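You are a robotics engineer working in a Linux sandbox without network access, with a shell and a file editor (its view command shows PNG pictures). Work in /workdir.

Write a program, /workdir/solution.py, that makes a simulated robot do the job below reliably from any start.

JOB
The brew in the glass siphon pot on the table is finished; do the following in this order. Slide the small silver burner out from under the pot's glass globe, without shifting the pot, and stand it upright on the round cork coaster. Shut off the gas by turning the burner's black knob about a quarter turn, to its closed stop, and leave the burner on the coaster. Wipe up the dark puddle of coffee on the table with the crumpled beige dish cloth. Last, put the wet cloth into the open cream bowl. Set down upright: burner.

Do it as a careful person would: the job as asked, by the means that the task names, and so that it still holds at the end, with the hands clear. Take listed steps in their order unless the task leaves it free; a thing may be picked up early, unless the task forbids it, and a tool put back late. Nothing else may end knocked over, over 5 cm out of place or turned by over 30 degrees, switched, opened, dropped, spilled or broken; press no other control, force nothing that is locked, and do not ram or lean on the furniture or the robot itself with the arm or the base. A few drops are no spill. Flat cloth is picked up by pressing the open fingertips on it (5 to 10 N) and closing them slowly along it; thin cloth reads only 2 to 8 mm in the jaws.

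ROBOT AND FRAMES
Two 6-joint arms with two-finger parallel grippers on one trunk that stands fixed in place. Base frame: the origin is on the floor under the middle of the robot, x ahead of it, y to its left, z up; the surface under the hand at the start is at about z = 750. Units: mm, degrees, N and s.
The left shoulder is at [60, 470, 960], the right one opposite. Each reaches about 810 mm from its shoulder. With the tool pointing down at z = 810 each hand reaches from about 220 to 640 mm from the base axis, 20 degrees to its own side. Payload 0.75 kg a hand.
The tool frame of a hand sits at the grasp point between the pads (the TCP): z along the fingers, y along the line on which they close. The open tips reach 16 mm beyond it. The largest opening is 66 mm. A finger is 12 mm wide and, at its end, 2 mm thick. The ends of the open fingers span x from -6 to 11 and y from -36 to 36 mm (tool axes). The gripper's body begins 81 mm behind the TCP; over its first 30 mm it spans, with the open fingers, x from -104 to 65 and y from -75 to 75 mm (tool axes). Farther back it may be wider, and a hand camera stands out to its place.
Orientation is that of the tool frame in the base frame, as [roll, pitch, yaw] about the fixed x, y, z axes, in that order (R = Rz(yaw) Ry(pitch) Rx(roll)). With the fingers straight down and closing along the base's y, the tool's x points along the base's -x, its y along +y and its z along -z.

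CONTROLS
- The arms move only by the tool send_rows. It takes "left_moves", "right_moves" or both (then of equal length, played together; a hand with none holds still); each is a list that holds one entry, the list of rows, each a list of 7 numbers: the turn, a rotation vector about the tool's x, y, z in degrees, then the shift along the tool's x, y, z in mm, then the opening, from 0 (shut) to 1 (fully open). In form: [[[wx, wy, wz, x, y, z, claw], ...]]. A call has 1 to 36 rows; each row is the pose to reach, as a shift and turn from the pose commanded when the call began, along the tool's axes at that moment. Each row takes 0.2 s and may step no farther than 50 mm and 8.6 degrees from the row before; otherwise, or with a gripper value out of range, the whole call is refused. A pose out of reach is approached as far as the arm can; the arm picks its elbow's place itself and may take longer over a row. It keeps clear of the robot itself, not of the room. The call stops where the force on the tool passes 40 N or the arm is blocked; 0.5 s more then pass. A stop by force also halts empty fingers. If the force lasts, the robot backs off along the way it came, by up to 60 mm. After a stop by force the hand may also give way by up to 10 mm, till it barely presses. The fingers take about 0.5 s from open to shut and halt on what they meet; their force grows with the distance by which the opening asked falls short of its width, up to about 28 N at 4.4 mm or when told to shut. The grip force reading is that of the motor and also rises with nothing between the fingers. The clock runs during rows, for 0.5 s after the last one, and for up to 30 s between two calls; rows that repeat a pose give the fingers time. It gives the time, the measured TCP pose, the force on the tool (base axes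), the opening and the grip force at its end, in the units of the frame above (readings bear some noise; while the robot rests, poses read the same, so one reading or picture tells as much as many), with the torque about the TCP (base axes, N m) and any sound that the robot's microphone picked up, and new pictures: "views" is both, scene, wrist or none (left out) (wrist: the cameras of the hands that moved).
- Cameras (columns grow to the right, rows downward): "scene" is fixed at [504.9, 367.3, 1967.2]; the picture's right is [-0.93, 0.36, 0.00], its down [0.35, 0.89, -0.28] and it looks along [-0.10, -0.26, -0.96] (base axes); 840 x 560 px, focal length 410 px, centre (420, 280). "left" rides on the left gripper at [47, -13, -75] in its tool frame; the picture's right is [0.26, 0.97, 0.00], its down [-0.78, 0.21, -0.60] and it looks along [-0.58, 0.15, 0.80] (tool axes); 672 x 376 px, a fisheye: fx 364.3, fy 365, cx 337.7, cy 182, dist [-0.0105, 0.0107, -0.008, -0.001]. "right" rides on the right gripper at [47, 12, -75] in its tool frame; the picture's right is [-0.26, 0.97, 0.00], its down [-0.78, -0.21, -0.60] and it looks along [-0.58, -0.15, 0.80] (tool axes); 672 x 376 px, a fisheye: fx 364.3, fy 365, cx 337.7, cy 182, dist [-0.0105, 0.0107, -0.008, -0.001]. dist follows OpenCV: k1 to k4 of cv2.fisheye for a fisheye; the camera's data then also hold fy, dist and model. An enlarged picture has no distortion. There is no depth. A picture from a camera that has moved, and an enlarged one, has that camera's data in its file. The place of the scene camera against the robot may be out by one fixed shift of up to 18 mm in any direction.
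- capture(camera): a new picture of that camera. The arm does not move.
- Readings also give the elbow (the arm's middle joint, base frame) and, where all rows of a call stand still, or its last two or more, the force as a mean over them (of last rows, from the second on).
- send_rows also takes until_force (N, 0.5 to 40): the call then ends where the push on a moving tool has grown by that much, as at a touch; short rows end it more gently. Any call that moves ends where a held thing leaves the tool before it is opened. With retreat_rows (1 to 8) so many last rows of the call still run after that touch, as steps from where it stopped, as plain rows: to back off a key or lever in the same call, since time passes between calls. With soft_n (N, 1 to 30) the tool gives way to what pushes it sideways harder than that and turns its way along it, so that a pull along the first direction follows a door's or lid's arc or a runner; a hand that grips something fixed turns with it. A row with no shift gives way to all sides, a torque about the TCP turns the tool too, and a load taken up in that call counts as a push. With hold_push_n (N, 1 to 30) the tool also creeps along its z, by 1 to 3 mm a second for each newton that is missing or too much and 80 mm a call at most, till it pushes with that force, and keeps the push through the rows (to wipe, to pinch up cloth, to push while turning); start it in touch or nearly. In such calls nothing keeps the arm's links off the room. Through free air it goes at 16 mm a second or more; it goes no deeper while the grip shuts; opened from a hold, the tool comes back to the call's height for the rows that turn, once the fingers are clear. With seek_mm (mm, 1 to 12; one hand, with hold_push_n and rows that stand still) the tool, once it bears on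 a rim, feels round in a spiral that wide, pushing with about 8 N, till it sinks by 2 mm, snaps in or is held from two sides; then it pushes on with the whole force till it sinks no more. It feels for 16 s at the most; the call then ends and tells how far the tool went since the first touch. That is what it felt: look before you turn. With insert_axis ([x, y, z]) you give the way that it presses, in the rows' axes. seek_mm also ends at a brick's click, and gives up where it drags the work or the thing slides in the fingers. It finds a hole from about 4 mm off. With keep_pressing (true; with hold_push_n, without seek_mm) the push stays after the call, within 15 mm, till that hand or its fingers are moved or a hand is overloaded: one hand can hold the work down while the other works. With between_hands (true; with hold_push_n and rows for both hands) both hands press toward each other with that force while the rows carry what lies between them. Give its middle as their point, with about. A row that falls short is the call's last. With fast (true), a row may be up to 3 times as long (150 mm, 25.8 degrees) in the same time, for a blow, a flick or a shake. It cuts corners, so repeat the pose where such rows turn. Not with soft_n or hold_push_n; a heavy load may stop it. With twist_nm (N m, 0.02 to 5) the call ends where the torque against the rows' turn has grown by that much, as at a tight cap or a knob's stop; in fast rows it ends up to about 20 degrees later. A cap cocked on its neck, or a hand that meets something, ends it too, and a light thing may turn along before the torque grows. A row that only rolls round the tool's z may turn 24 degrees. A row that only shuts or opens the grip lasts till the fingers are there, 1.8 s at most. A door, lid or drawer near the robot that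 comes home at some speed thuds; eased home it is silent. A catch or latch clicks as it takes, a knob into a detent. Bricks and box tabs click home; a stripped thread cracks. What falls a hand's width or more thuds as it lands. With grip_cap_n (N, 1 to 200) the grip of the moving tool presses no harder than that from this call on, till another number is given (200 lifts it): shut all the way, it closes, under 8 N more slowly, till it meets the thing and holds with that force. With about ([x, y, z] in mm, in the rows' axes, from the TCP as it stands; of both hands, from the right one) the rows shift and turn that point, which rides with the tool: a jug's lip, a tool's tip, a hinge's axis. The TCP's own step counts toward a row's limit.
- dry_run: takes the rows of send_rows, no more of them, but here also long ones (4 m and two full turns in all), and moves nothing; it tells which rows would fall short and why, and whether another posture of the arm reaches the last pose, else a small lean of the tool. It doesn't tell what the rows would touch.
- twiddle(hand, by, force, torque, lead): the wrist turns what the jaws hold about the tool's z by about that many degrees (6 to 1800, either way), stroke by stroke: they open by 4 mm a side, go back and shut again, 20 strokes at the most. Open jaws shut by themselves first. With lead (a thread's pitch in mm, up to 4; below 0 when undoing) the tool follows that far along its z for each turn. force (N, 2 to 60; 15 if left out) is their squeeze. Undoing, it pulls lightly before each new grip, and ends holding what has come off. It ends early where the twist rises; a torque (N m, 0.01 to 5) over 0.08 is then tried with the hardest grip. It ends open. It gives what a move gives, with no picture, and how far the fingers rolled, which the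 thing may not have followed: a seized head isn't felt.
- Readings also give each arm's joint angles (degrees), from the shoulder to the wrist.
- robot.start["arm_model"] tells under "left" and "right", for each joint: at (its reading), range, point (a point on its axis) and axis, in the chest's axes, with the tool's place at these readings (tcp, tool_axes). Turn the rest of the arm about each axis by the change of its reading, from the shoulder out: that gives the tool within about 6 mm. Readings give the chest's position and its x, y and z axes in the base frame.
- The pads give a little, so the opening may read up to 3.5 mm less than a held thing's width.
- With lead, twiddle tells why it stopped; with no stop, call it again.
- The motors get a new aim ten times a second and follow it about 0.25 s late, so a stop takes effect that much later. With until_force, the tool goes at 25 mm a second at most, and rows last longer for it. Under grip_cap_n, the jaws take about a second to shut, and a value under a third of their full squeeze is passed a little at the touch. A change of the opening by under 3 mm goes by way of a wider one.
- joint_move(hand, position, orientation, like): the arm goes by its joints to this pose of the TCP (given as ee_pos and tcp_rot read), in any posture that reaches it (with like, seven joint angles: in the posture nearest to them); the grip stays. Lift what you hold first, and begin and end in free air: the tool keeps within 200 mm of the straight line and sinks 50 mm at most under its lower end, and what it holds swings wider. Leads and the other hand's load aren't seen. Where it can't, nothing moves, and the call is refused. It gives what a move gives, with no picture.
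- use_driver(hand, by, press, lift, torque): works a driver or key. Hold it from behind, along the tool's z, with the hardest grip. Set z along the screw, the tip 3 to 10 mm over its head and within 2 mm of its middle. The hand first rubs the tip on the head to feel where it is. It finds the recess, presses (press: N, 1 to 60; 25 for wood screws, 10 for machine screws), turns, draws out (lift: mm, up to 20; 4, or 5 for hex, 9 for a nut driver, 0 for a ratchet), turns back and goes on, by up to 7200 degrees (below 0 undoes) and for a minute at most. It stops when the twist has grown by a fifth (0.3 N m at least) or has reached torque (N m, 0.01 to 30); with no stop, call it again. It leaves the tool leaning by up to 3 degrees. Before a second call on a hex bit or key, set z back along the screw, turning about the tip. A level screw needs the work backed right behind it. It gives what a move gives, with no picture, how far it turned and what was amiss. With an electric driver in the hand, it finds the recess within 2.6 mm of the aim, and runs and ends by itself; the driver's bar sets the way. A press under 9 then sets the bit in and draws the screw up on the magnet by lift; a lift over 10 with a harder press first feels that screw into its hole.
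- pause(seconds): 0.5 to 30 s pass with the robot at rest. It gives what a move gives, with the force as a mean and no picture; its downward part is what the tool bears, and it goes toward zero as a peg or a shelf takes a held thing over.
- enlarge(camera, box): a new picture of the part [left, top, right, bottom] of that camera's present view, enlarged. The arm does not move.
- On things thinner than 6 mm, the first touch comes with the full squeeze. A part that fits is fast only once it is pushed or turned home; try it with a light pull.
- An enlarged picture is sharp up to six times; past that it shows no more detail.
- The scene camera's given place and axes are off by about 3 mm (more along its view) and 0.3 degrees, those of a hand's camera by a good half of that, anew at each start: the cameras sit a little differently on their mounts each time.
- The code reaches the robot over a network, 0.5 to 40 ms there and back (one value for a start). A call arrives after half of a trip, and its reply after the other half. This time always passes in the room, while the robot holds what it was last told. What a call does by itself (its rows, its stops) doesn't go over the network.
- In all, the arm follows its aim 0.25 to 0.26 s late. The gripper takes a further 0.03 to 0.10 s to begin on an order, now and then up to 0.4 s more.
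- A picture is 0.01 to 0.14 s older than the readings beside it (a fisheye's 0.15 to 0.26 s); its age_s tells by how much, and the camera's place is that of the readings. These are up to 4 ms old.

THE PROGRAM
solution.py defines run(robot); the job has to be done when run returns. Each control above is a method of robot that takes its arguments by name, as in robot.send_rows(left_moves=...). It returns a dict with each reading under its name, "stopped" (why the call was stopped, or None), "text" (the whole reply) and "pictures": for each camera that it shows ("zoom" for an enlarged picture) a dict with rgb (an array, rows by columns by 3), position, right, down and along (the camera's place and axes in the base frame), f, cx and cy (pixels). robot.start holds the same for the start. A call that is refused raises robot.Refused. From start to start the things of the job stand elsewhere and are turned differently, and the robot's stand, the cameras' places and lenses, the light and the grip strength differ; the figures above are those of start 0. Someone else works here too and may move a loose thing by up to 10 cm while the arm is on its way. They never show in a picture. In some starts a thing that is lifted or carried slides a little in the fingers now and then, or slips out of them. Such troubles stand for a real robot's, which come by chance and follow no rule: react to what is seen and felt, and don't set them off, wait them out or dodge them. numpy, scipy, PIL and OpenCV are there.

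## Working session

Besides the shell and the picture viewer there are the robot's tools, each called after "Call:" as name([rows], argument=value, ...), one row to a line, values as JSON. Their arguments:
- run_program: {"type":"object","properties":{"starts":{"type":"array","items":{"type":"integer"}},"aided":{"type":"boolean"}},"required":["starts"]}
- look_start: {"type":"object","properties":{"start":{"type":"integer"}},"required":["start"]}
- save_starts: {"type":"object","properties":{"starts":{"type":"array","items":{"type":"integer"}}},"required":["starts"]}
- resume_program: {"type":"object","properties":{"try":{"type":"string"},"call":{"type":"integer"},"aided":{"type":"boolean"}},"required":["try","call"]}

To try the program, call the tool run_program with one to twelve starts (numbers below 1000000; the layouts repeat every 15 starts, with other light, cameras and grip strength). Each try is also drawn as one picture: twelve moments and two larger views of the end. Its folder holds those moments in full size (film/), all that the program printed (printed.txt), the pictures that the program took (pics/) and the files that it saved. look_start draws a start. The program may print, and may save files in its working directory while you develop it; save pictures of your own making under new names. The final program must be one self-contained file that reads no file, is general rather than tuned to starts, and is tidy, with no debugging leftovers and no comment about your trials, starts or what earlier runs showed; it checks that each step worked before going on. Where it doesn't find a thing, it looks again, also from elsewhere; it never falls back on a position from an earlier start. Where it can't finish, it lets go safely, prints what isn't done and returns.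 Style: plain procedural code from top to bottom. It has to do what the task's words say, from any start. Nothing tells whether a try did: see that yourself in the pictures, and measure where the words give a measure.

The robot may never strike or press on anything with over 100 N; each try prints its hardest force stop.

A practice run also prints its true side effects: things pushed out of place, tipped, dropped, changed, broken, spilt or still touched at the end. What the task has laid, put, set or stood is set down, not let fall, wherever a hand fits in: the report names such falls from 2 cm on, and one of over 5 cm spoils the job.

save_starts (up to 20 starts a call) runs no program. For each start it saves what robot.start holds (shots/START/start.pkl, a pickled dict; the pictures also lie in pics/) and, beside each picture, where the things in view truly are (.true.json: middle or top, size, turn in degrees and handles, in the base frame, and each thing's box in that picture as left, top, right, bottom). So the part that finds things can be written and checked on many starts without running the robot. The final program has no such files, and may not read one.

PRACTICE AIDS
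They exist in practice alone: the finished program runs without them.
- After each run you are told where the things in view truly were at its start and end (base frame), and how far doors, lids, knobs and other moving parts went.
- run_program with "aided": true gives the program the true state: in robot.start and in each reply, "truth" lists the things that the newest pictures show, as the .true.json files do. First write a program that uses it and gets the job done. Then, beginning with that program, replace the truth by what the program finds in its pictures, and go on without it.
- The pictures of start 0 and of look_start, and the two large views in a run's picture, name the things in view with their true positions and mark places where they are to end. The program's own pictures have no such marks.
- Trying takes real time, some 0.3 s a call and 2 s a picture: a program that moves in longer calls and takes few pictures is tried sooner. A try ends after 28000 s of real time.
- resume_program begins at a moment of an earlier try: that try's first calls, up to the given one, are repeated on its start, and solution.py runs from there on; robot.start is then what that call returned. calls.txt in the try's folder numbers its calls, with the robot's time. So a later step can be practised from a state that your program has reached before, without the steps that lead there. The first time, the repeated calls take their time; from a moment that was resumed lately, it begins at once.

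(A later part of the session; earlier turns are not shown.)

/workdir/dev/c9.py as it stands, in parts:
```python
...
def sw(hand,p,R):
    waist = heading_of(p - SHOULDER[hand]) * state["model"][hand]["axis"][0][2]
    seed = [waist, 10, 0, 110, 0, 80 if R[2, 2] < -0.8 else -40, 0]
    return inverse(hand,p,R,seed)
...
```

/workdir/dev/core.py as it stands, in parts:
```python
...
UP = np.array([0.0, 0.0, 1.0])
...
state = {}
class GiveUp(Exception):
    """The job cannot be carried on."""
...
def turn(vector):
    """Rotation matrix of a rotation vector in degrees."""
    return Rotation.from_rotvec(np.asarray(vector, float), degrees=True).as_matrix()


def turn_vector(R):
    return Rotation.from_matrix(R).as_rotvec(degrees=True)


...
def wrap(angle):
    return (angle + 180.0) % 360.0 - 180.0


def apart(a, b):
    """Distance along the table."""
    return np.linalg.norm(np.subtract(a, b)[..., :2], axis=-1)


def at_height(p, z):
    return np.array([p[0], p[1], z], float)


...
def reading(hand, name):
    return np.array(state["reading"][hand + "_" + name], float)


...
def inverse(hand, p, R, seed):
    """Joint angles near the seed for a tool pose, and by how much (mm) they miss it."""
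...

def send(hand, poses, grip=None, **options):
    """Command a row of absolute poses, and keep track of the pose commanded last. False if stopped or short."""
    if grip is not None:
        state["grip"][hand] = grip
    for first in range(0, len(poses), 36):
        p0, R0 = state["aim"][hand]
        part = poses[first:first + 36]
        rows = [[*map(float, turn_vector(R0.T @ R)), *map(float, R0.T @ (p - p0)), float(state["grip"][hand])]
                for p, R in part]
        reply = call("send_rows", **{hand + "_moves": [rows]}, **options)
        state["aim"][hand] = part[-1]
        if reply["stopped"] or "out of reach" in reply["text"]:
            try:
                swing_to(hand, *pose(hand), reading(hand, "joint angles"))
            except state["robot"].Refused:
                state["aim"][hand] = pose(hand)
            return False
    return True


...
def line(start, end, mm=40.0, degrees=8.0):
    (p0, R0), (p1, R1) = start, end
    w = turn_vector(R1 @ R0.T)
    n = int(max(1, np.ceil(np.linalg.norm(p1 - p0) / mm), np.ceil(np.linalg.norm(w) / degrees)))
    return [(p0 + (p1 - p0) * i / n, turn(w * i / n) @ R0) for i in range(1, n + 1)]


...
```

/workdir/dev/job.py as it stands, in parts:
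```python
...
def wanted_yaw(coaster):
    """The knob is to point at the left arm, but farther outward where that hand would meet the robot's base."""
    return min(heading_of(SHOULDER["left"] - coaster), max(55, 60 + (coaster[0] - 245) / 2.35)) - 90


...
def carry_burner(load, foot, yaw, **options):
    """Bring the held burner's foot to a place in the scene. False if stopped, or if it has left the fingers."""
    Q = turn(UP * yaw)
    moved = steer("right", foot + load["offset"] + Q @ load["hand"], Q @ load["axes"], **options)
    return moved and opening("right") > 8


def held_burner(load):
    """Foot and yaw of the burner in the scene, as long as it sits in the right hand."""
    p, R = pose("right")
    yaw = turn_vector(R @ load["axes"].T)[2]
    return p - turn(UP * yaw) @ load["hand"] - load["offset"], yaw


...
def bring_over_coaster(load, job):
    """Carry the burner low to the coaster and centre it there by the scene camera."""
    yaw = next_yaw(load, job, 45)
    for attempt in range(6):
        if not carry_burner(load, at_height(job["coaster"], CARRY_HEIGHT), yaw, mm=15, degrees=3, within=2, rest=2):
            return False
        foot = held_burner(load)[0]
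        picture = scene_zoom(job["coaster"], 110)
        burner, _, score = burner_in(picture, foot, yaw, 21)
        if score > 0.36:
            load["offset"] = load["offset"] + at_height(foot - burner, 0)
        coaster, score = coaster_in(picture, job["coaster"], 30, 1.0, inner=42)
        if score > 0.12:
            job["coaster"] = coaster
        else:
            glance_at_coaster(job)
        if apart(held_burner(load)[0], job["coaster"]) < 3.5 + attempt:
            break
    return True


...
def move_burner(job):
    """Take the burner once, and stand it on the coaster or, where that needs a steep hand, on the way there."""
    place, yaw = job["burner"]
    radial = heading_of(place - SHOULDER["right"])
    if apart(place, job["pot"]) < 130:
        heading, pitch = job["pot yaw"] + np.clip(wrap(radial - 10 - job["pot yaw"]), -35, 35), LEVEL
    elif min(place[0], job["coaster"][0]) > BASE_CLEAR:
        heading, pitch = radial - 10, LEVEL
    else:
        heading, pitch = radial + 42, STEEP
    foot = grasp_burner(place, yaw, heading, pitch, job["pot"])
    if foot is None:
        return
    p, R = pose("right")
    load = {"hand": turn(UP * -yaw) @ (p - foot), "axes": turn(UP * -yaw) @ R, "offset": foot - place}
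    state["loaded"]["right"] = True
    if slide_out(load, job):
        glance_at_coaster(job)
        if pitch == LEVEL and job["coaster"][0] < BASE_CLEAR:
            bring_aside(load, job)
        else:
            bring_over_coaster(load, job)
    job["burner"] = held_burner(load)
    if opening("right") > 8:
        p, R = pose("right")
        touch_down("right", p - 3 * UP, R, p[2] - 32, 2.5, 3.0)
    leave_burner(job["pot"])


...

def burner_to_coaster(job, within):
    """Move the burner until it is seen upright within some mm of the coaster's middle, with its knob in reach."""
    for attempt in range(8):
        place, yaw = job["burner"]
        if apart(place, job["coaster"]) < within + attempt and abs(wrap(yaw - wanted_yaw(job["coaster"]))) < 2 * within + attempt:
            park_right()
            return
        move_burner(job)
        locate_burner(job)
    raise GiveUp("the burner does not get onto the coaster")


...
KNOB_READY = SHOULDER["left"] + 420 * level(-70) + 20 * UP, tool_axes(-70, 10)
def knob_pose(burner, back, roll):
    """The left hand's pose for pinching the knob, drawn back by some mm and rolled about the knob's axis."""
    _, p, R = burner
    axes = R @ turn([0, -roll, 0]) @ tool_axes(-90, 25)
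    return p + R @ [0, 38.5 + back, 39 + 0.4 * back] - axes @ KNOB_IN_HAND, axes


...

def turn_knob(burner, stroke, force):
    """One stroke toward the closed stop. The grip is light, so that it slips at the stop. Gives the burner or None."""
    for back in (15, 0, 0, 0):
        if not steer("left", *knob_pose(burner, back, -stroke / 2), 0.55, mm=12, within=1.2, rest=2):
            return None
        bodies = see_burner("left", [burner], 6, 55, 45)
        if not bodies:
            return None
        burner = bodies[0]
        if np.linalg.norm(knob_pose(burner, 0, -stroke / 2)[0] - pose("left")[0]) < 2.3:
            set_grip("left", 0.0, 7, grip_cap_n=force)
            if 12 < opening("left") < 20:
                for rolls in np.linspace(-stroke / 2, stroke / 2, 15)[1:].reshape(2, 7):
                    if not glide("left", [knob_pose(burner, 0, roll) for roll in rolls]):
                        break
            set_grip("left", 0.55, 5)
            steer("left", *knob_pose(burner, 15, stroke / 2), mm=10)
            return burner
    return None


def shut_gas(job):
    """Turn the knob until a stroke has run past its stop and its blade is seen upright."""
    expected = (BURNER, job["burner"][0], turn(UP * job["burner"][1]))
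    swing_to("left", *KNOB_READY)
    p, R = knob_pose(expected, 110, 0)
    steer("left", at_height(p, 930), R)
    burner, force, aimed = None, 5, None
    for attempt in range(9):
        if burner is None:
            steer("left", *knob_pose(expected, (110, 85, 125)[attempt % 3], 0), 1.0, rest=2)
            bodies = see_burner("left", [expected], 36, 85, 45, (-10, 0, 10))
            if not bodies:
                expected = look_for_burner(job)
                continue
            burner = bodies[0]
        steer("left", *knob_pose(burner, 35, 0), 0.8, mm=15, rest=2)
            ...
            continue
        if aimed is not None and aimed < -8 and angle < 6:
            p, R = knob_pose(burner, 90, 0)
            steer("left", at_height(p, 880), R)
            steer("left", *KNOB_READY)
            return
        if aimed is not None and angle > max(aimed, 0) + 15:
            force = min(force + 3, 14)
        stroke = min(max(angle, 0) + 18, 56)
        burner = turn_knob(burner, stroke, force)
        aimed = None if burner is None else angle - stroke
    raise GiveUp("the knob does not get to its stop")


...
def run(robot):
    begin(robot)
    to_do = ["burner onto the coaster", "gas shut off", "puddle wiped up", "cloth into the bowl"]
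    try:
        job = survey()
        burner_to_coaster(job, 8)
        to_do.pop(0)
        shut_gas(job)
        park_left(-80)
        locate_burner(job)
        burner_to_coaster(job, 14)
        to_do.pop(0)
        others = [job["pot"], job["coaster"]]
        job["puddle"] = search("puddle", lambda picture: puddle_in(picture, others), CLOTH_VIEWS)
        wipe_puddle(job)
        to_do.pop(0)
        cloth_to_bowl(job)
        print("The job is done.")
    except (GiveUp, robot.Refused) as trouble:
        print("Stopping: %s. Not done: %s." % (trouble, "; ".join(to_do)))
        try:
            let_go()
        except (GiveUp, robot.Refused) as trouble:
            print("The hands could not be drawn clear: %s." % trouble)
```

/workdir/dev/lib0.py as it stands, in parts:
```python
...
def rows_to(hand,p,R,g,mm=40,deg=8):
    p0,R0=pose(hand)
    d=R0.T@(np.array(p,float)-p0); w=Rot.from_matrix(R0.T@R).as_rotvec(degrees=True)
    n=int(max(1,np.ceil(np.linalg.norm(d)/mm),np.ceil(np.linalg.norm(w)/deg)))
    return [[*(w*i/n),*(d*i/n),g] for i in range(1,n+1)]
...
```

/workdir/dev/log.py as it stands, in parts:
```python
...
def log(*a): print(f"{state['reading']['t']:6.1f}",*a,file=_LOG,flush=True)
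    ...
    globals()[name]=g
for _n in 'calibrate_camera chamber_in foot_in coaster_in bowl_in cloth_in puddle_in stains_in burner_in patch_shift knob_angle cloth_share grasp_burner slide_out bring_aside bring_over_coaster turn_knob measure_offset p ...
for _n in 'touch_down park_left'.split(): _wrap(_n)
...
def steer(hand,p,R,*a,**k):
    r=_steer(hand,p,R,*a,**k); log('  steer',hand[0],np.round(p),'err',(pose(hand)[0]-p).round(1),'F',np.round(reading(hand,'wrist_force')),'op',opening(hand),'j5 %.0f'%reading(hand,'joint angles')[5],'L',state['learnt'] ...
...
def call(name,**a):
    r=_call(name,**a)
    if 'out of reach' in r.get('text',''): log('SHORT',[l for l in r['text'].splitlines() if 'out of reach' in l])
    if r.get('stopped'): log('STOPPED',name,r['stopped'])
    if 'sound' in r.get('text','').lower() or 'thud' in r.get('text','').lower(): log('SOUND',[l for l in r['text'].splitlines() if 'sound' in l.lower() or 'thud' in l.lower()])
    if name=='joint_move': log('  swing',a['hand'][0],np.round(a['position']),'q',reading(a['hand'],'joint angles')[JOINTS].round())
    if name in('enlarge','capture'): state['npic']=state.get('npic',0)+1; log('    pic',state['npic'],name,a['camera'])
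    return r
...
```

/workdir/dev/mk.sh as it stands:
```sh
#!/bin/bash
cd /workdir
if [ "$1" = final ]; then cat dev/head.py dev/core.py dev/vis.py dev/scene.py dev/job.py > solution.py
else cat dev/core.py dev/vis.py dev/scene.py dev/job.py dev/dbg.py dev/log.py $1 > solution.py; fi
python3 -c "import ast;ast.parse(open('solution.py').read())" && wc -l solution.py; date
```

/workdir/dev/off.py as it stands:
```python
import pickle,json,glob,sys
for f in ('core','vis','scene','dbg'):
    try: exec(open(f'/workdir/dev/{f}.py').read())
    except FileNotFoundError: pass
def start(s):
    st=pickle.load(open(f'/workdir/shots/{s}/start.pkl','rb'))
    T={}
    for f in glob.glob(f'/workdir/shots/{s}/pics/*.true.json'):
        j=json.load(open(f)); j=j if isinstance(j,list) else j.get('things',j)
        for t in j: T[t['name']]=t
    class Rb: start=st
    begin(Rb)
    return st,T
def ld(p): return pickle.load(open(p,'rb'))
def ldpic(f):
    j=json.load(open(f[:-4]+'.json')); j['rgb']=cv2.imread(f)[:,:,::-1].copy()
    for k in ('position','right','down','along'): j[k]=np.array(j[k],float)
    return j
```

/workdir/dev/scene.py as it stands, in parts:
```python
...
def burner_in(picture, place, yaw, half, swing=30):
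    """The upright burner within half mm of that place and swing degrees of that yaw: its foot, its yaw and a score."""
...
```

```bash
cd /workdir; cat > dev/c11.py <<'E'
exec(open('/workdir/dev/c9.py').read().split('for s in range(35)')[0])
st,T=start(11); pot=np.array([530,30,750.])
for co in ([241,-125,764],[221,-117,756],[245,-140,756],[262,-116,756]):
  for yaw in (-50,-43,-35,-28,-20):
    b=(0,np.array(co,float),turn(UP*yaw)); q=sw('left',*KNOB_READY)[0]; out=''
    p0=KNOB_READY
    for back,roll in ((110,0),(35,0),(15,-28),(0,-28),(0,-15),(0,28)):
        p1=knob_pose(b,back,roll)
        for p,R in line(p0,p1,12,4): q,m=inverse('left',p,R,q)
        p0=p1
        out+=' (m%.0f j3 %3.0f j4 %4.0f j5 %3.0f j6 %4.0f)'%(m,q[3],q[4],q[5],q[6])
    print(co[:2],yaw,out)
E
python3 dev/c11.py; grep -A14 "bring_aside" runs/019_start3/log.txt | cut -c1-140
```

```text
[241, -125] -50  (m0 j3  45 j4 -117 j5 -90 j6   69) (m0 j3  48 j4 -114 j5 -82 j6   67) (m214 j3   2 j4 -107 j5 -105 j6  135) (m220 j3   2 j4 -107 j5 -105 j6  137) (m230 j3   2 j4 -107 j5 -105 j6  141) (m336 j3   2 j4 -109 j5 -105 j6  154)
[241, -125] -43  (m0 j3  66 j4 -113 j5 -80 j6   62) (m0 j3  64 j4 -109 j5 -73 j6   62) (m23 j3  38 j4 -113 j5 -88 j6   99) (m38 j3  37 j4 -112 j5 -86 j6  100) (m0 j3  50 j4 -111 j5 -78 j6   83) (m0 j3  78 j4  -93 j5 -60 j6   23)
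[241, -125] -35  (m0 j3  83 j4 -107 j5 -71 j6   55) (m0 j3  78 j4 -102 j5 -64 j6   56) (m0 j3  59 j4 -108 j5 -77 j6   92) (m0 j3  56 j4 -107 j5 -76 j6   93) (m0 j3  65 j4 -106 j5 -69 j6   77) (m0 j3  87 j4  -83 j5 -53 j6   16)
[241, -125] -28  (m0 j3  95 j4 -100 j5 -64 j6   50) (m0 j3  88 j4  -94 j5 -58 j6   51) (m0 j3  71 j4 -102 j5 -69 j6   87) (m0 j3  68 j4 -102 j5 -68 j6   88) (m0 j3  75 j4  -99 j5 -62 j6   72) (m0 j3  94 j4  -71 j5 -48 j6    9)
[241, -125] -20  (m0 j3 107 j4  -89 j5 -57 j6   43) (m0 j3  97 j4  -83 j5 -51 j6   45) (m0 j3  83 j4  -94 j5 -62 j6   81) (m0 j3  80 j4  -93 j5 -61 j6   82) (m0 j3  85 j4  -89 j5 -54 j6   67) (m0 j3 100 j4  -57 j5 -44 j6    0)
[221, -117] -50  (m0 j3  56 j4 -116 j5 -87 j6   63) (m0 j3  58 j4 -113 j5 -79 j6   62) (m72 j3  30 j4 -114 j5 -94 j6  100) (m80 j3  30 j4 -114 j5 -92 j6  101) (m4 j3  43 j4 -114 j5 -84 j6   83) (m0 j3  74 j4  -98 j5 -65 j6   23)
[221, -117] -43  (m0 j3  73 j4 -112 j5 -78 j6   57) (m0 j3  71 j4 -107 j5 -71 j6   57) (m0 j3  50 j4 -112 j5 -84 j6   93) (m0 j3  48 j4 -111 j5 -83 j6   94) (m0 j3  59 j4 -110 j5 -76 j6   78) (m0 j3  83 j4  -90 j5 -59 j6   18)
[221, -117] -35  (m0 j3  89 j4 -105 j5 -69 j6   51) (m0 j3  84 j4 -100 j5 -63 j6   52) (m0 j3  66 j4 -106 j5 -75 j6   87) (m0 j3  64 j4 -106 j5 -74 j6   88) (m0 j3  72 j4 -103 j5 -67 j6   72) (m0 j3  92 j4  -78 j5 -53 j6   11)
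[221, -117] -28  (m0 j3 101 j4  -97 j5 -62 j6   46) (m0 j3  93 j4  -91 j5 -56 j6   47) (m0 j3  77 j4 -100 j5 -68 j6   82) (m0 j3  75 j4  -99 j5 -67 j6   83) (m0 j3  81 j4  -96 j5 -60 j6   68) (m0 j3  98 j4  -67 j5 -49 j6    4)
[221, -117] -20  (m0 j3 112 j4  -86 j5 -56 j6   39) (m0 j3 102 j4  -79 j5 -51 j6   40) (m0 j3  88 j4  -91 j5 -61 j6   76) (m0 j3  85 j4  -90 j5 -60 j6   77) (m0 j3  90 j4  -85 j5 -54 j6   62) (m0 j3 104 j4  -52 j5 -45 j6   -4)
[245, -140] -50  (m1 j3  34 j4 -116 j5 -92 j6   73) (m12 j3  38 j4 -114 j5 -83 j6   72) (m216 j3   2 j4 -111 j5 -103 j6  121) (m223 j3   2 j4 -111 j5 -102 j6  122) (m223 j3   2 j4 -110 j5 -105 j6  129) (m320 j3   2 j4 -110 j5 -105 j6  145)
[245, -140] -43  (m0 j3  60 j4 -113 j5 -80 j6   64) (m0 j3  58 j4 -110 j5 -73 j6   65) (m83 j3  28 j4 -112 j5 -89 j6  104) (m102 j3  28 j4 -112 j5 -87 j6  104) (m21 j3  40 j4 -112 j5 -79 j6   87) (m0 j3  72 j4  -94 j5 -59 j6   25)
[245, -140] -35  (m0 j3  78 j4 -107 j5 -71 j6   57) (m0 j3  73 j4 -103 j5 -64 j6   59) (m0 j3  51 j4 -108 j5 -78 j6   95) (m0 j3  48 j4 -108 j5 -77 j6   96) (m0 j3  58 j4 -106 j5 -69 j6   80) (m0 j3  82 j4  -83 j5 -52 j6   18)
[245, -140] -28  (m0 j3  91 j4 -100 j5 -63 j6   51) (m0 j3  83 j4  -95 j5 -57 j6   53) (m0 j3  65 j4 -103 j5 -69 j6   89) (m0 j3  62 j4 -102 j5 -68 j6   91) (m0 j3  70 j4 -100 j5 -62 j6   75) (m0 j3  89 j4  -72 j5 -47 j6   11)
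[245, -140] -20  (m0 j3 104 j4  -89 j5 -56 j6   44) (m0 j3  93 j4  -83 j5 -50 j6   46) (m0 j3  77 j4  -94 j5 -61 j6   83) (m0 j3  74 j4  -94 j5 -60 j6   84) (m0 j3  80 j4  -90 j5 -54 j6   69) (m0 j3  96 j4  -57 j5 -43 j6    2)
[262, -116] -50  (m0 j3  37 j4 -117 j5 -93 j6   71) (m0 j3  43 j4 -115 j5 -85 j6   69) (m218 j3   2 j4 -109 j5 -105 j6  128) (m225 j3   2 j4 -109 j5 -105 j6  130) (m233 j3   2 j4 -107 j5 -105 j6  135) (m332 j3   2 j4 -107 j5 -105 j6  148)
[262, -116] -43  (m0 j3  61 j4 -115 j5 -83 j6   62) (m0 j3  60 j4 -111 j5 -75 j6   62) (m58 j3  33 j4 -113 j5 -90 j6  100) (m70 j3  32 j4 -113 j5 -89 j6  101) (m0 j3  45 j4 -112 j5 -81 j6   83) (m0 j3  75 j4  -95 j5 -61 j6   23)
[262, -116] -35  (m0 j3  79 j4 -109 j5 -73 j6   56) (m0 j3  75 j4 -104 j5 -66 j6   57) (m0 j3  55 j4 -109 j5 -79 j6   92) (m0 j3  52 j4 -109 j5 -78 j6   93) (m0 j3  62 j4 -107 j5 -71 j6   77) (m0 j3  85 j4  -85 j5 -55 j6   16)
[262, -116] -28  (m0 j3  92 j4 -102 j5 -66 j6   50) (m0 j3  85 j4  -96 j5 -59 j6   52) (m0 j3  68 j4 -104 j5 -71 j6   87) (m0 j3  65 j4 -103 j5 -70 j6   88) (m0 j3  73 j4 -101 j5 -64 j6   73) (m0 j3  92 j4  -74 j5 -50 j6   10)
[262, -116] -20  (m0 j3 104 j4  -92 j5 -58 j6   44) (m0 j3  95 j4  -85 j5 -53 j6   45) (m0 j3  80 j4  -96 j5 -64 j6   81) (m0 j3  77 j4  -95 j5 -62 j6   82) (m0 j3  83 j4  -91 j5 -56 j6   67) (m0 j3  99 j4  -60 j5 -45 j6    1)
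  49.4 bring_aside  -> True 
  50.7   steer r [386.   0. 842.] err [-0.5  0.3 -1.4] F [ -4. -14.   6.] op 25.1 j5 -63 L [-0.2  0.1 -0.1  0. ] 
  51.8   steer r [386.   0. 839.] err [ 0.1 -0.3  0.6] F [-1.  0.  2.] op 25.1 j5 -63 L [-0.2  0.1 -0.1  0. ] 
  53.1   steer r [386.   0. 837.] err [ 0.3 -0.1 -1.9] F [ -5. -14.   7.] op 25.1 j5 -63 L [-0.2  0.1 -0.1  0. ] 
  54.2   steer r [386.   0. 834.] err [ 0.8 -0.1  0.3] F [-3. -7.  5.] op 25.1 j5 -63 L [-0.2  0.1 -0.1  0. ] 
  55.6   steer r [386.   0. 832.] err [-0.3 -0.1 -1.2] F [-2. -8.  5.] op 25.1 j5 -63 L [-0.2  0.1 -0.1  0. ] 
  56.7   steer r [386.   0. 829.] err [-0.9  0.3 -1. ] F [ -4. -14.   6.] op 25.1 j5 -63 L [-0.2  0.1 -0.1  0. ] 
  57.8   steer r [386.   0. 827.] err [ 1.   0.1 -0.6] F [ -4. -10.   6.] op 25.1 j5 -63 L [-0.2  0.1 -0.1  0. ] 
  58.9   steer r [386.   0. 824.] err [-0.6 -0.2 -0.8] F [ -3. -13.   6.] op 25.1 j5 -64 L [-0.2  0.1 -0.1  0. ] 
  60.1   steer r [386.   0. 822.] err [ 0.1 -0.2 -0.6] F [ -6. -14.   6.] op 25.1 j5 -64 L [-0.2  0.1 -0.1  0. ] 
  61.2   steer r [386.   0. 819.] err [0.7 0.1 1.5] F [ -6. -12.   9.] op 25.1 j5 -64 L [-0.2  0.1 -0.1  0. ] 
  62.5   steer r [386.   0. 817.] err [1.3 1.  3.8] F [ -4. -11.  10.] op 25.1 j5 -64 L [-0.2  0.1 -0.1  0. ] 
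  62.5 touch_down (right [385.7   0.  841.7] R[-9.9 99.2 16.1] 812.70) -> 820.50 
  64.2   grip r 0.65 op 43.2 0.0 [387.    1.4 819.6]
  66.0   steer r [376.  -2. 860.] err [-0.2 -0.6 -3.3] F [  5.  14. -12.] op 43.2 j5 -63 L [-0.4  0.1 -0.1 -0.1] 
```

```bash
cd /workdir; python3 - <<'E'
def sub(f,a,b,n=1):
    s=open(f).read(); assert s.count(a)==n,(f,a,s.count(a)); open(f,'w').write(s.replace(a,b))
J='dev/job.py'
sub(J,'max(55, 60 + (coaster[0] - 245) / 2.35)) - 90','60 + max(coaster[0] - 245, 0) / 2.35) - 90')
sub(J,'''    Q = turn(UP * yaw)
    moved''','''    Q = turn(UP * (yaw - load["yaw"]))
    moved''')
sub(J,'''    yaw = turn_vector(R @ load["axes"].T)[2]
    return p - turn(UP * yaw) @ load["hand"] - load["offset"], yaw''','''    turned = turn_vector(R @ load["axes"].T)[2]
    return p - turn(UP * turned) @ load["hand"] - load["offset"], load["yaw"] + turned''')
sub(J,'''{"hand": turn(UP * -yaw) @ (p - foot), "axes": turn(UP * -yaw) @ R, "offset": foot - place}''','''{"hand": p - foot, "axes": R, "yaw": yaw, "offset": foot - place}''')
sub(J,'''        burner, _, score = burner_in(picture, foot, yaw, 21)
        if score > 0.36:
            load["offset"] = load["offset"] + at_height(foot - burner, 0)
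''','''        burner, seen_yaw, score = burner_in(picture, foot, yaw, 27)
        askew = wrap(seen_yaw - yaw) if score > 0.33 else 0.0
        if score > 0.33:
            load["offset"] = load["offset"] + at_height(foot - burner, 0)
            load["yaw"] += askew
''')
sub(J,'''        if apart(held_burner(load)[0], job["coaster"]) < 3.5 + attempt:
''','''        if apart(held_burner(load)[0], job["coaster"]) < 3.5 + attempt and abs(askew) < 5 + 2 * attempt:
''')
sub(J,'''def burner_to_coaster(job, within):
    """Move the burner until it is seen upright within some mm of the coaster's middle, with its knob in reach."""''','''def burner_to_coaster(job, mm, degrees):
    """Move the burner until it is seen upright that near to the coaster's middle and to the wanted yaw."""''')
sub(J,'''< within + attempt and abs(wrap(yaw - wanted_yaw(job["coaster"]))) < 2 * within + attempt:''','''< mm + attempt and abs(wrap(yaw - wanted_yaw(job["coaster"]))) < degrees + attempt:''')
sub(J,'burner_to_coaster(job, 8)','burner_to_coaster(job, 8, 10)')
sub(J,'burner_to_coaster(job, 14)','burner_to_coaster(job, 14, 180)')
sub(J,'''def turn_knob(burner, stroke, force):
    """One stroke toward the closed stop. The grip is light, so that it slips at the stop. Gives the burner or None."""
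    for back in (15, 0, 0, 0):
        if not steer("left", *knob_pose(burner, back, -stroke / 2), 0.55, mm=12, within=1.2, rest=2):
''','''def stroke_rolls(burner, stroke):
    """The first and last roll of a stroke, shifted or cut to what the arm can reach beside the robot's base."""
    poses = {roll: knob_pose(burner, 0, roll) for roll in range(-35, 36, 7)}
    free = [roll for roll, (p, R) in poses.items() if can_reach("left", p - [5, 0, 0], R, 0.55)]
    if len(free) < 3:
        raise GiveUp("the knob is out of the left hand's reach")
    first = max(free[0], min(-stroke / 2, free[-1] - stroke))
    return first, min(first + stroke, free[-1])


def turn_knob(burner, first, last, force):
    """One stroke toward the closed stop. The grip is light, so that it slips at the stop. Gives the burner or None."""
    for back in (15, 0, 0, 0):
        if not steer("left", *knob_pose(burner, back, first), 0.55, mm=12, within=1.2, rest=2):
''')
sub(J,'knob_pose(burner, 0, -stroke / 2)[0]','knob_pose(burner, 0, first)[0]')
sub(J,'np.linspace(-stroke / 2, stroke / 2, 15)','np.linspace(first, last, 15)')
sub(J,'knob_pose(burner, 15, stroke / 2)','knob_pose(burner, 15, last - 4)')
sub(J,'''        stroke = min(max(angle, 0) + 18, 56)
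        burner = turn_knob(burner, stroke, force)
        aimed = None if burner is None else angle - stroke
''','''        first, last = stroke_rolls(burner, min(max(angle, 0) + 18, 56))
        burner = turn_knob(burner, first, last, force)
        aimed = None if burner is None else angle - (last - first)
''')
sub(J,'for attempt in range(9):','for attempt in range(12):')
C='dev/core.py'
sub(C,'''def send(hand, poses, grip=None, **options):''','''def rows_to(hand, poses, grip):
    """Absolute poses as rows from the pose that was commanded last."""
    p0, R0 = state["aim"][hand]
    rows = [[*map(float, turn_vector(R0.T @ R)), *map(float, R0.T @ (p - p0)), float(grip)] for p, R in poses]
    return {hand + "_moves": [rows]}


def can_reach(hand, p, R, grip):
    """Whether the arm gets there from where it is, with the elbow still bent and clear of the robot."""
    q, miss = inverse(hand, p, R, reading(hand, "joint angles"))
    return miss < 1 and q[3] > 42 and "fall short" not in call("dry_run", **rows_to(hand, [(p, R)], grip))["text"]


def send(hand, poses, grip=None, **options):''')
sub(C,'''        p0, R0 = state["aim"][hand]
        part = poses[first:first + 36]
        rows = [[*map(float, turn_vector(R0.T @ R)), *map(float, R0.T @ (p - p0)), float(state["grip"][hand])]
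                for p, R in part]
        reply = call("send_rows", **{hand + "_moves": [rows]}, **options)
''','''        part = poses[first:first + 36]
        reply = call("send_rows", **rows_to(hand, part, state["grip"][hand]), **options)
''')
sub('dev/log.py','turn_knob measure_offset','stroke_rolls turn_knob measure_offset')
E
dev/mk.sh
```

```text
1456 solution.py
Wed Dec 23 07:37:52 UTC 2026
```

Call:
run_program(starts=[11,8,5,13])

```text
start 11: the program ran to its end; ended at 224 s after 154 calls; force stops 0; side effects: none; picture: runs/020_start11/film.png
truly, at the start (base frame, mm): butane burner middle [530.0, 30.0, 792.0], turned -180.0 degrees; coaster middle [221.0, -117.0, 753.0], turned -28.0 degrees; gas knob middle [530.0, 67.0, 789.0], turned to 90.0 degrees (shut 0.0, open 120.0); beige dish cloth middle [496.0, 389.0, 761.0], its own corners [[521.0, 366.0, 753.0], [459.0, 255.0, 754.0], [369.0, 473.0, 754.0], [605.0, 488.0, 755.0]], 68% lying open; cream waste bowl middle [272.0, 542.0, 784.0], turned 65.0 degrees; glass brewing chamber middle [530.0, 30.0, 979.0], turned 180.0 degrees; paper towel middle [421.0, -233.0, 753.0], its own corners [[538.0, -204.0, 752.0], [342.0, -155.0, 760.0], [311.0, -265.0, 751.0], [514.0, -315.0, 751.0]], 93% lying open; bamboo stirring paddle middle [477.0, -246.0, 772.0], turned 142.0 degrees; black chamber stand middle [438.0, -264.0, 786.0], turned -180.0 degrees; igniter button middle [530.0, -3.0, 795.0], slid to -0.0 (shut 0.0, open 4.0); glass siphon pot middle [554.0, 30.0, 850.0], turned 180.0 degrees; black coffee scoop middle [370.0, -330.0, 756.0], turned 142.0 degrees; smoked plastic grounds cup middle [259.0, -321.0, 778.0], turned 172.0 degrees
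truly, at the end (base frame, mm): butane burner middle [213.0, -128.0, 798.0], turned 151.0 degrees; coaster middle [221.0, -116.0, 753.0], turned -28.0 degrees; gas knob middle [231.0, -95.0, 795.0], turned to 90.0 degrees (shut 0.0, open 120.0); beige dish cloth middle [496.0, 389.0, 761.0], its own corners [[521.0, 366.0, 753.0], [459.0, 255.0, 754.0], [369.0, 473.0, 754.0], [605.0, 488.0, 755.0]], 68% lying open; cream waste bowl middle [272.0, 542.0, 784.0], turned 65.0 degrees; igniter button middle [197.0, -157.0, 801.0], slid to -0.0 (shut 0.0, open 4.0); smoked plastic grounds cup middle [259.0, -321.0, 778.0], turned 172.0 degrees; black coffee scoop middle [370.0, -330.0, 756.0], turned 142.0 degrees; black chamber stand middle [438.0, -264.0, 786.0], turned -180.0 degrees; paper towel middle [421.0, -233.0, 753.0], its own corners [[538.0, -204.0, 752.0], [342.0, -155.0, 760.0], [311.0, -265.0, 751.0], [514.0, -315.0, 751.0]], 93% lying open; bamboo stirring paddle middle [477.0, -246.0, 772.0], turned 142.0 degrees; mug middle [550.0, 750.0, 797.0], turned -160.0 degrees; glass brewing chamber middle [530.0, 30.0, 979.0], turned 180.0 degrees; glass siphon pot middle [554.0, 30.0, 850.0], turned 180.0 degrees; teaspoon middle [490.0, 880.0, 757.0], turned -10.0 degrees
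truly, parts that move: gas knob turns from 0 (shut) to 120 (open) degrees: 90 at the start, 90 to 90 on the way, 90 at the end; igniter button slides from 0 (shut) to 4 (open) mm: -0 at the start, -0 to -0 on the way, -0 at the end
Stopping: the burner does not get onto the coaster. Not done: burner onto the coaster; gas shut off; puddle wiped up; cloth into the bowl.

start 8: the program ran to its end; ended at 407 s after 244 calls; force stops 0; side effects: none; picture: runs/020_start8/film.png
truly, at the start (base frame, mm): butane burner middle [530.0, -20.0, 792.0], turned -180.0 degrees; coaster middle [235.0, -126.0, 753.0], turned -138.0 degrees; gas knob middle [530.0, 17.0, 789.0], turned to 90.0 degrees (shut 0.0, open 120.0); beige dish cloth middle [496.0, 339.0, 761.0], its own corners [[521.0, 316.0, 753.0], [459.0, 205.0, 754.0], [369.0, 423.0, 754.0], [605.0, 438.0, 755.0]], 68% lying open; cream waste bowl middle [398.0, 510.0, 784.0], turned -48.0 degrees; glass brewing chamber middle [530.0, -20.0, 979.0], turned 180.0 degrees; igniter button middle [530.0, -53.0, 795.0], slid to -0.0 (shut 0.0, open 4.0); glass siphon pot middle [554.0, -20.0, 850.0], turned 180.0 degrees; paper towel middle [421.0, -283.0, 753.0], its own corners [[538.0, -254.0, 752.0], [342.0, -205.0, 760.0], [311.0, -315.0, 751.0], [514.0, -365.0, 751.0]], 93% lying open; bamboo stirring paddle middle [477.0, -296.0, 772.0], turned 142.0 degrees; black chamber stand middle [438.0, -314.0, 786.0], turned -180.0 degrees; black coffee scoop middle [370.0, -380.0, 756.0], turned 142.0 degrees; smoked plastic grounds cup middle [259.0, -371.0, 778.0], turned 172.0 degrees
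truly, at the end (base frame, mm): butane burner middle [235.0, -116.0, 798.0], turned 147.0 degrees; coaster middle [237.0, -114.0, 753.0], turned -141.0 degrees; gas knob middle [256.0, -85.0, 795.0], turned to -0.0 degrees (shut 0.0, open 120.0); beige dish cloth middle [402.0, 518.0, 790.0], its own corners [[400.0, 517.0, 761.0], [370.0, 512.0, 763.0], [363.0, 487.0, 770.0], [395.0, 503.0, 760.0]], 18% lying open; cream waste bowl middle [398.0, 510.0, 784.0], turned -48.0 degrees; black chamber stand middle [438.0, -314.0, 786.0], turned -180.0 degrees; bamboo stirring paddle middle [477.0, -296.0, 772.0], turned 142.0 degrees; black coffee scoop middle [370.0, -380.0, 756.0], turned 142.0 degrees; paper towel middle [421.0, -283.0, 753.0], its own corners [[538.0, -254.0, 752.0], [342.0, -205.0, 760.0], [311.0, -315.0, 751.0], [514.0, -365.0, 751.0]], 93% lying open; smoked plastic grounds cup middle [259.0, -371.0, 778.0], turned 172.0 degrees; glass brewing chamber middle [530.0, -20.0, 979.0], turned 180.0 degrees; glass siphon pot middle [554.0, -20.0, 850.0], turned 180.0 degrees
truly, parts that move: gas knob turns from 0 (shut) to 120 (open) degrees: 90 at the start, -0 to 90 on the way, -0 at the end; igniter button slides from 0 (shut) to 4 (open) mm: -0 at the start, -0 to -0 on the way, -0 at the end
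The job is done.

start 5: the program ran to its end; ended at 376 s after 232 calls; force stops 0; side effects: none; picture: runs/020_start5/film.png
truly, at the start (base frame, mm): butane burner middle [580.0, 80.0, 792.0], turned 180.0 degrees; coaster middle [289.0, 31.0, 753.0], turned 161.0 degrees; gas knob middle [580.0, 117.0, 789.0], turned to 90.0 degrees (shut 0.0, open 120.0); beige dish cloth middle [546.0, 438.0, 761.0], its own corners [[572.0, 416.0, 753.0], [510.0, 305.0, 754.0], [419.0, 523.0, 754.0], [655.0, 537.0, 755.0]], 68% lying open; cream waste bowl middle [340.0, 602.0, 784.0], turned 67.0 degrees; glass brewing chamber middle [580.0, 80.0, 979.0], turned 180.0 degrees; paper towel middle [471.0, -184.0, 753.0], its own corners [[588.0, -154.0, 752.0], [392.0, -105.0, 760.0], [361.0, -215.0, 751.0], [564.0, -265.0, 751.0]], 93% lying open; black chamber stand middle [488.0, -214.0, 786.0], turned 180.0 degrees; smoked plastic grounds cup middle [309.0, -271.0, 778.0], turned 172.0 degrees; bamboo stirring paddle middle [527.0, -196.0, 772.0], turned 142.0 degrees; black coffee scoop middle [420.0, -280.0, 756.0], turned 142.0 degrees; igniter button middle [580.0, 47.0, 795.0], slid to -0.0 (shut 0.0, open 4.0); glass siphon pot middle [604.0, 80.0, 850.0], turned 180.0 degrees
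truly, at the end (base frame, mm): butane burner middle [291.0, 27.0, 798.0], turned 169.0 degrees; coaster middle [287.0, 27.0, 753.0], turned 159.0 degrees; gas knob middle [298.0, 64.0, 795.0], turned to 0.0 degrees (shut 0.0, open 120.0); beige dish cloth middle [339.0, 614.0, 793.0], its own corners [[324.0, 592.0, 760.0], [316.0, 604.0, 760.0], [309.0, 582.0, 768.0], [332.0, 610.0, 767.0]], 18% lying open; cream waste bowl middle [340.0, 602.0, 784.0], turned 67.0 degrees; black coffee scoop middle [420.0, -280.0, 756.0], turned 142.0 degrees; black chamber stand middle [488.0, -214.0, 786.0], turned 180.0 degrees; smoked plastic grounds cup middle [309.0, -271.0, 778.0], turned 172.0 degrees; bamboo stirring paddle middle [527.0, -196.0, 772.0], turned 142.0 degrees; paper towel middle [471.0, -184.0, 753.0], its own corners [[588.0, -154.0, 752.0], [392.0, -105.0, 760.0], [361.0, -215.0, 751.0], [564.0, -265.0, 751.0]], 93% lying open
truly, parts that move: gas knob turns from 0 (shut) to 120 (open) degrees: 90 at the start, -0 to 90 on the way, 0 at the end; igniter button slides from 0 (shut) to 4 (open) mm: -0 at the start, -0 to -0 on the way, -0 at the end
The job is done.

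start 13: the program ran to its end; ended at 288 s after 181 calls; force stops 0; side effects: none; picture: runs/020_start13/film.png
truly, at the start (base frame, mm): butane burner middle [580.0, 30.0, 792.0], turned -180.0 degrees; coaster middle [365.0, -7.0, 753.0], turned 39.0 degrees; gas knob middle [580.0, 67.0, 789.0], turned to 90.0 degrees (shut 0.0, open 120.0); beige dish cloth middle [545.0, 389.0, 761.0], its own corners [[571.0, 366.0, 753.0], [509.0, 255.0, 754.0], [424.0, 462.0, 772.0], [652.0, 490.0, 755.0]], 68% lying open; cream waste bowl middle [407.0, 517.0, 784.0], turned 3.0 degrees; glass brewing chamber middle [580.0, 30.0, 979.0], turned 180.0 degrees; igniter button middle [580.0, -3.0, 795.0], slid to -0.0 (shut 0.0, open 4.0); paper towel middle [471.0, -233.0, 753.0], its own corners [[588.0, -204.0, 752.0], [392.0, -155.0, 760.0], [361.0, -265.0, 751.0], [564.0, -315.0, 751.0]], 93% lying open; glass siphon pot middle [604.0, 30.0, 850.0], turned 180.0 degrees; bamboo stirring paddle middle [527.0, -246.0, 772.0], turned 142.0 degrees; black chamber stand middle [488.0, -264.0, 786.0], turned -180.0 degrees; smoked plastic grounds cup middle [309.0, -321.0, 778.0], turned 172.0 degrees; black coffee scoop middle [420.0, -330.0, 756.0], turned 142.0 degrees
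truly, at the end (base frame, mm): butane burner middle [366.0, -3.0, 798.0], turned -153.0 degrees; coaster middle [365.0, -4.0, 753.0], turned 42.0 degrees; gas knob middle [349.0, 31.0, 795.0], turned to -0.0 degrees (shut 0.0, open 120.0); beige dish cloth middle [412.0, 514.0, 790.0], its own corners [[409.0, 501.0, 760.0], [381.0, 506.0, 761.0], [396.0, 531.0, 761.0], [412.0, 537.0, 761.0]], 18% lying open; cream waste bowl middle [407.0, 517.0, 784.0], turned 3.0 degrees; black coffee scoop middle [420.0, -330.0, 756.0], turned 142.0 degrees; black chamber stand middle [488.0, -264.0, 786.0], turned -180.0 degrees; smoked plastic grounds cup middle [309.0, -321.0, 778.0], turned 172.0 degrees; bamboo stirring paddle middle [527.0, -246.0, 772.0], turned 142.0 degrees; paper towel middle [471.0, -233.0, 753.0], its own corners [[588.0, -204.0, 752.0], [392.0, -155.0, 760.0], [361.0, -265.0, 751.0], [564.0, -315.0, 751.0]], 93% lying open; glass brewing chamber middle [580.0, 30.0, 979.0], turned 180.0 degrees
truly, parts that move: gas knob turns from 0 (shut) to 120 (open) degrees: 90 at the start, -0 to 90 on the way, -0 at the end; igniter button slides from 0 (shut) to 4 (open) mm: -0 at the start, -0 to -0 on the way, -0 at the end
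The job is done.
```

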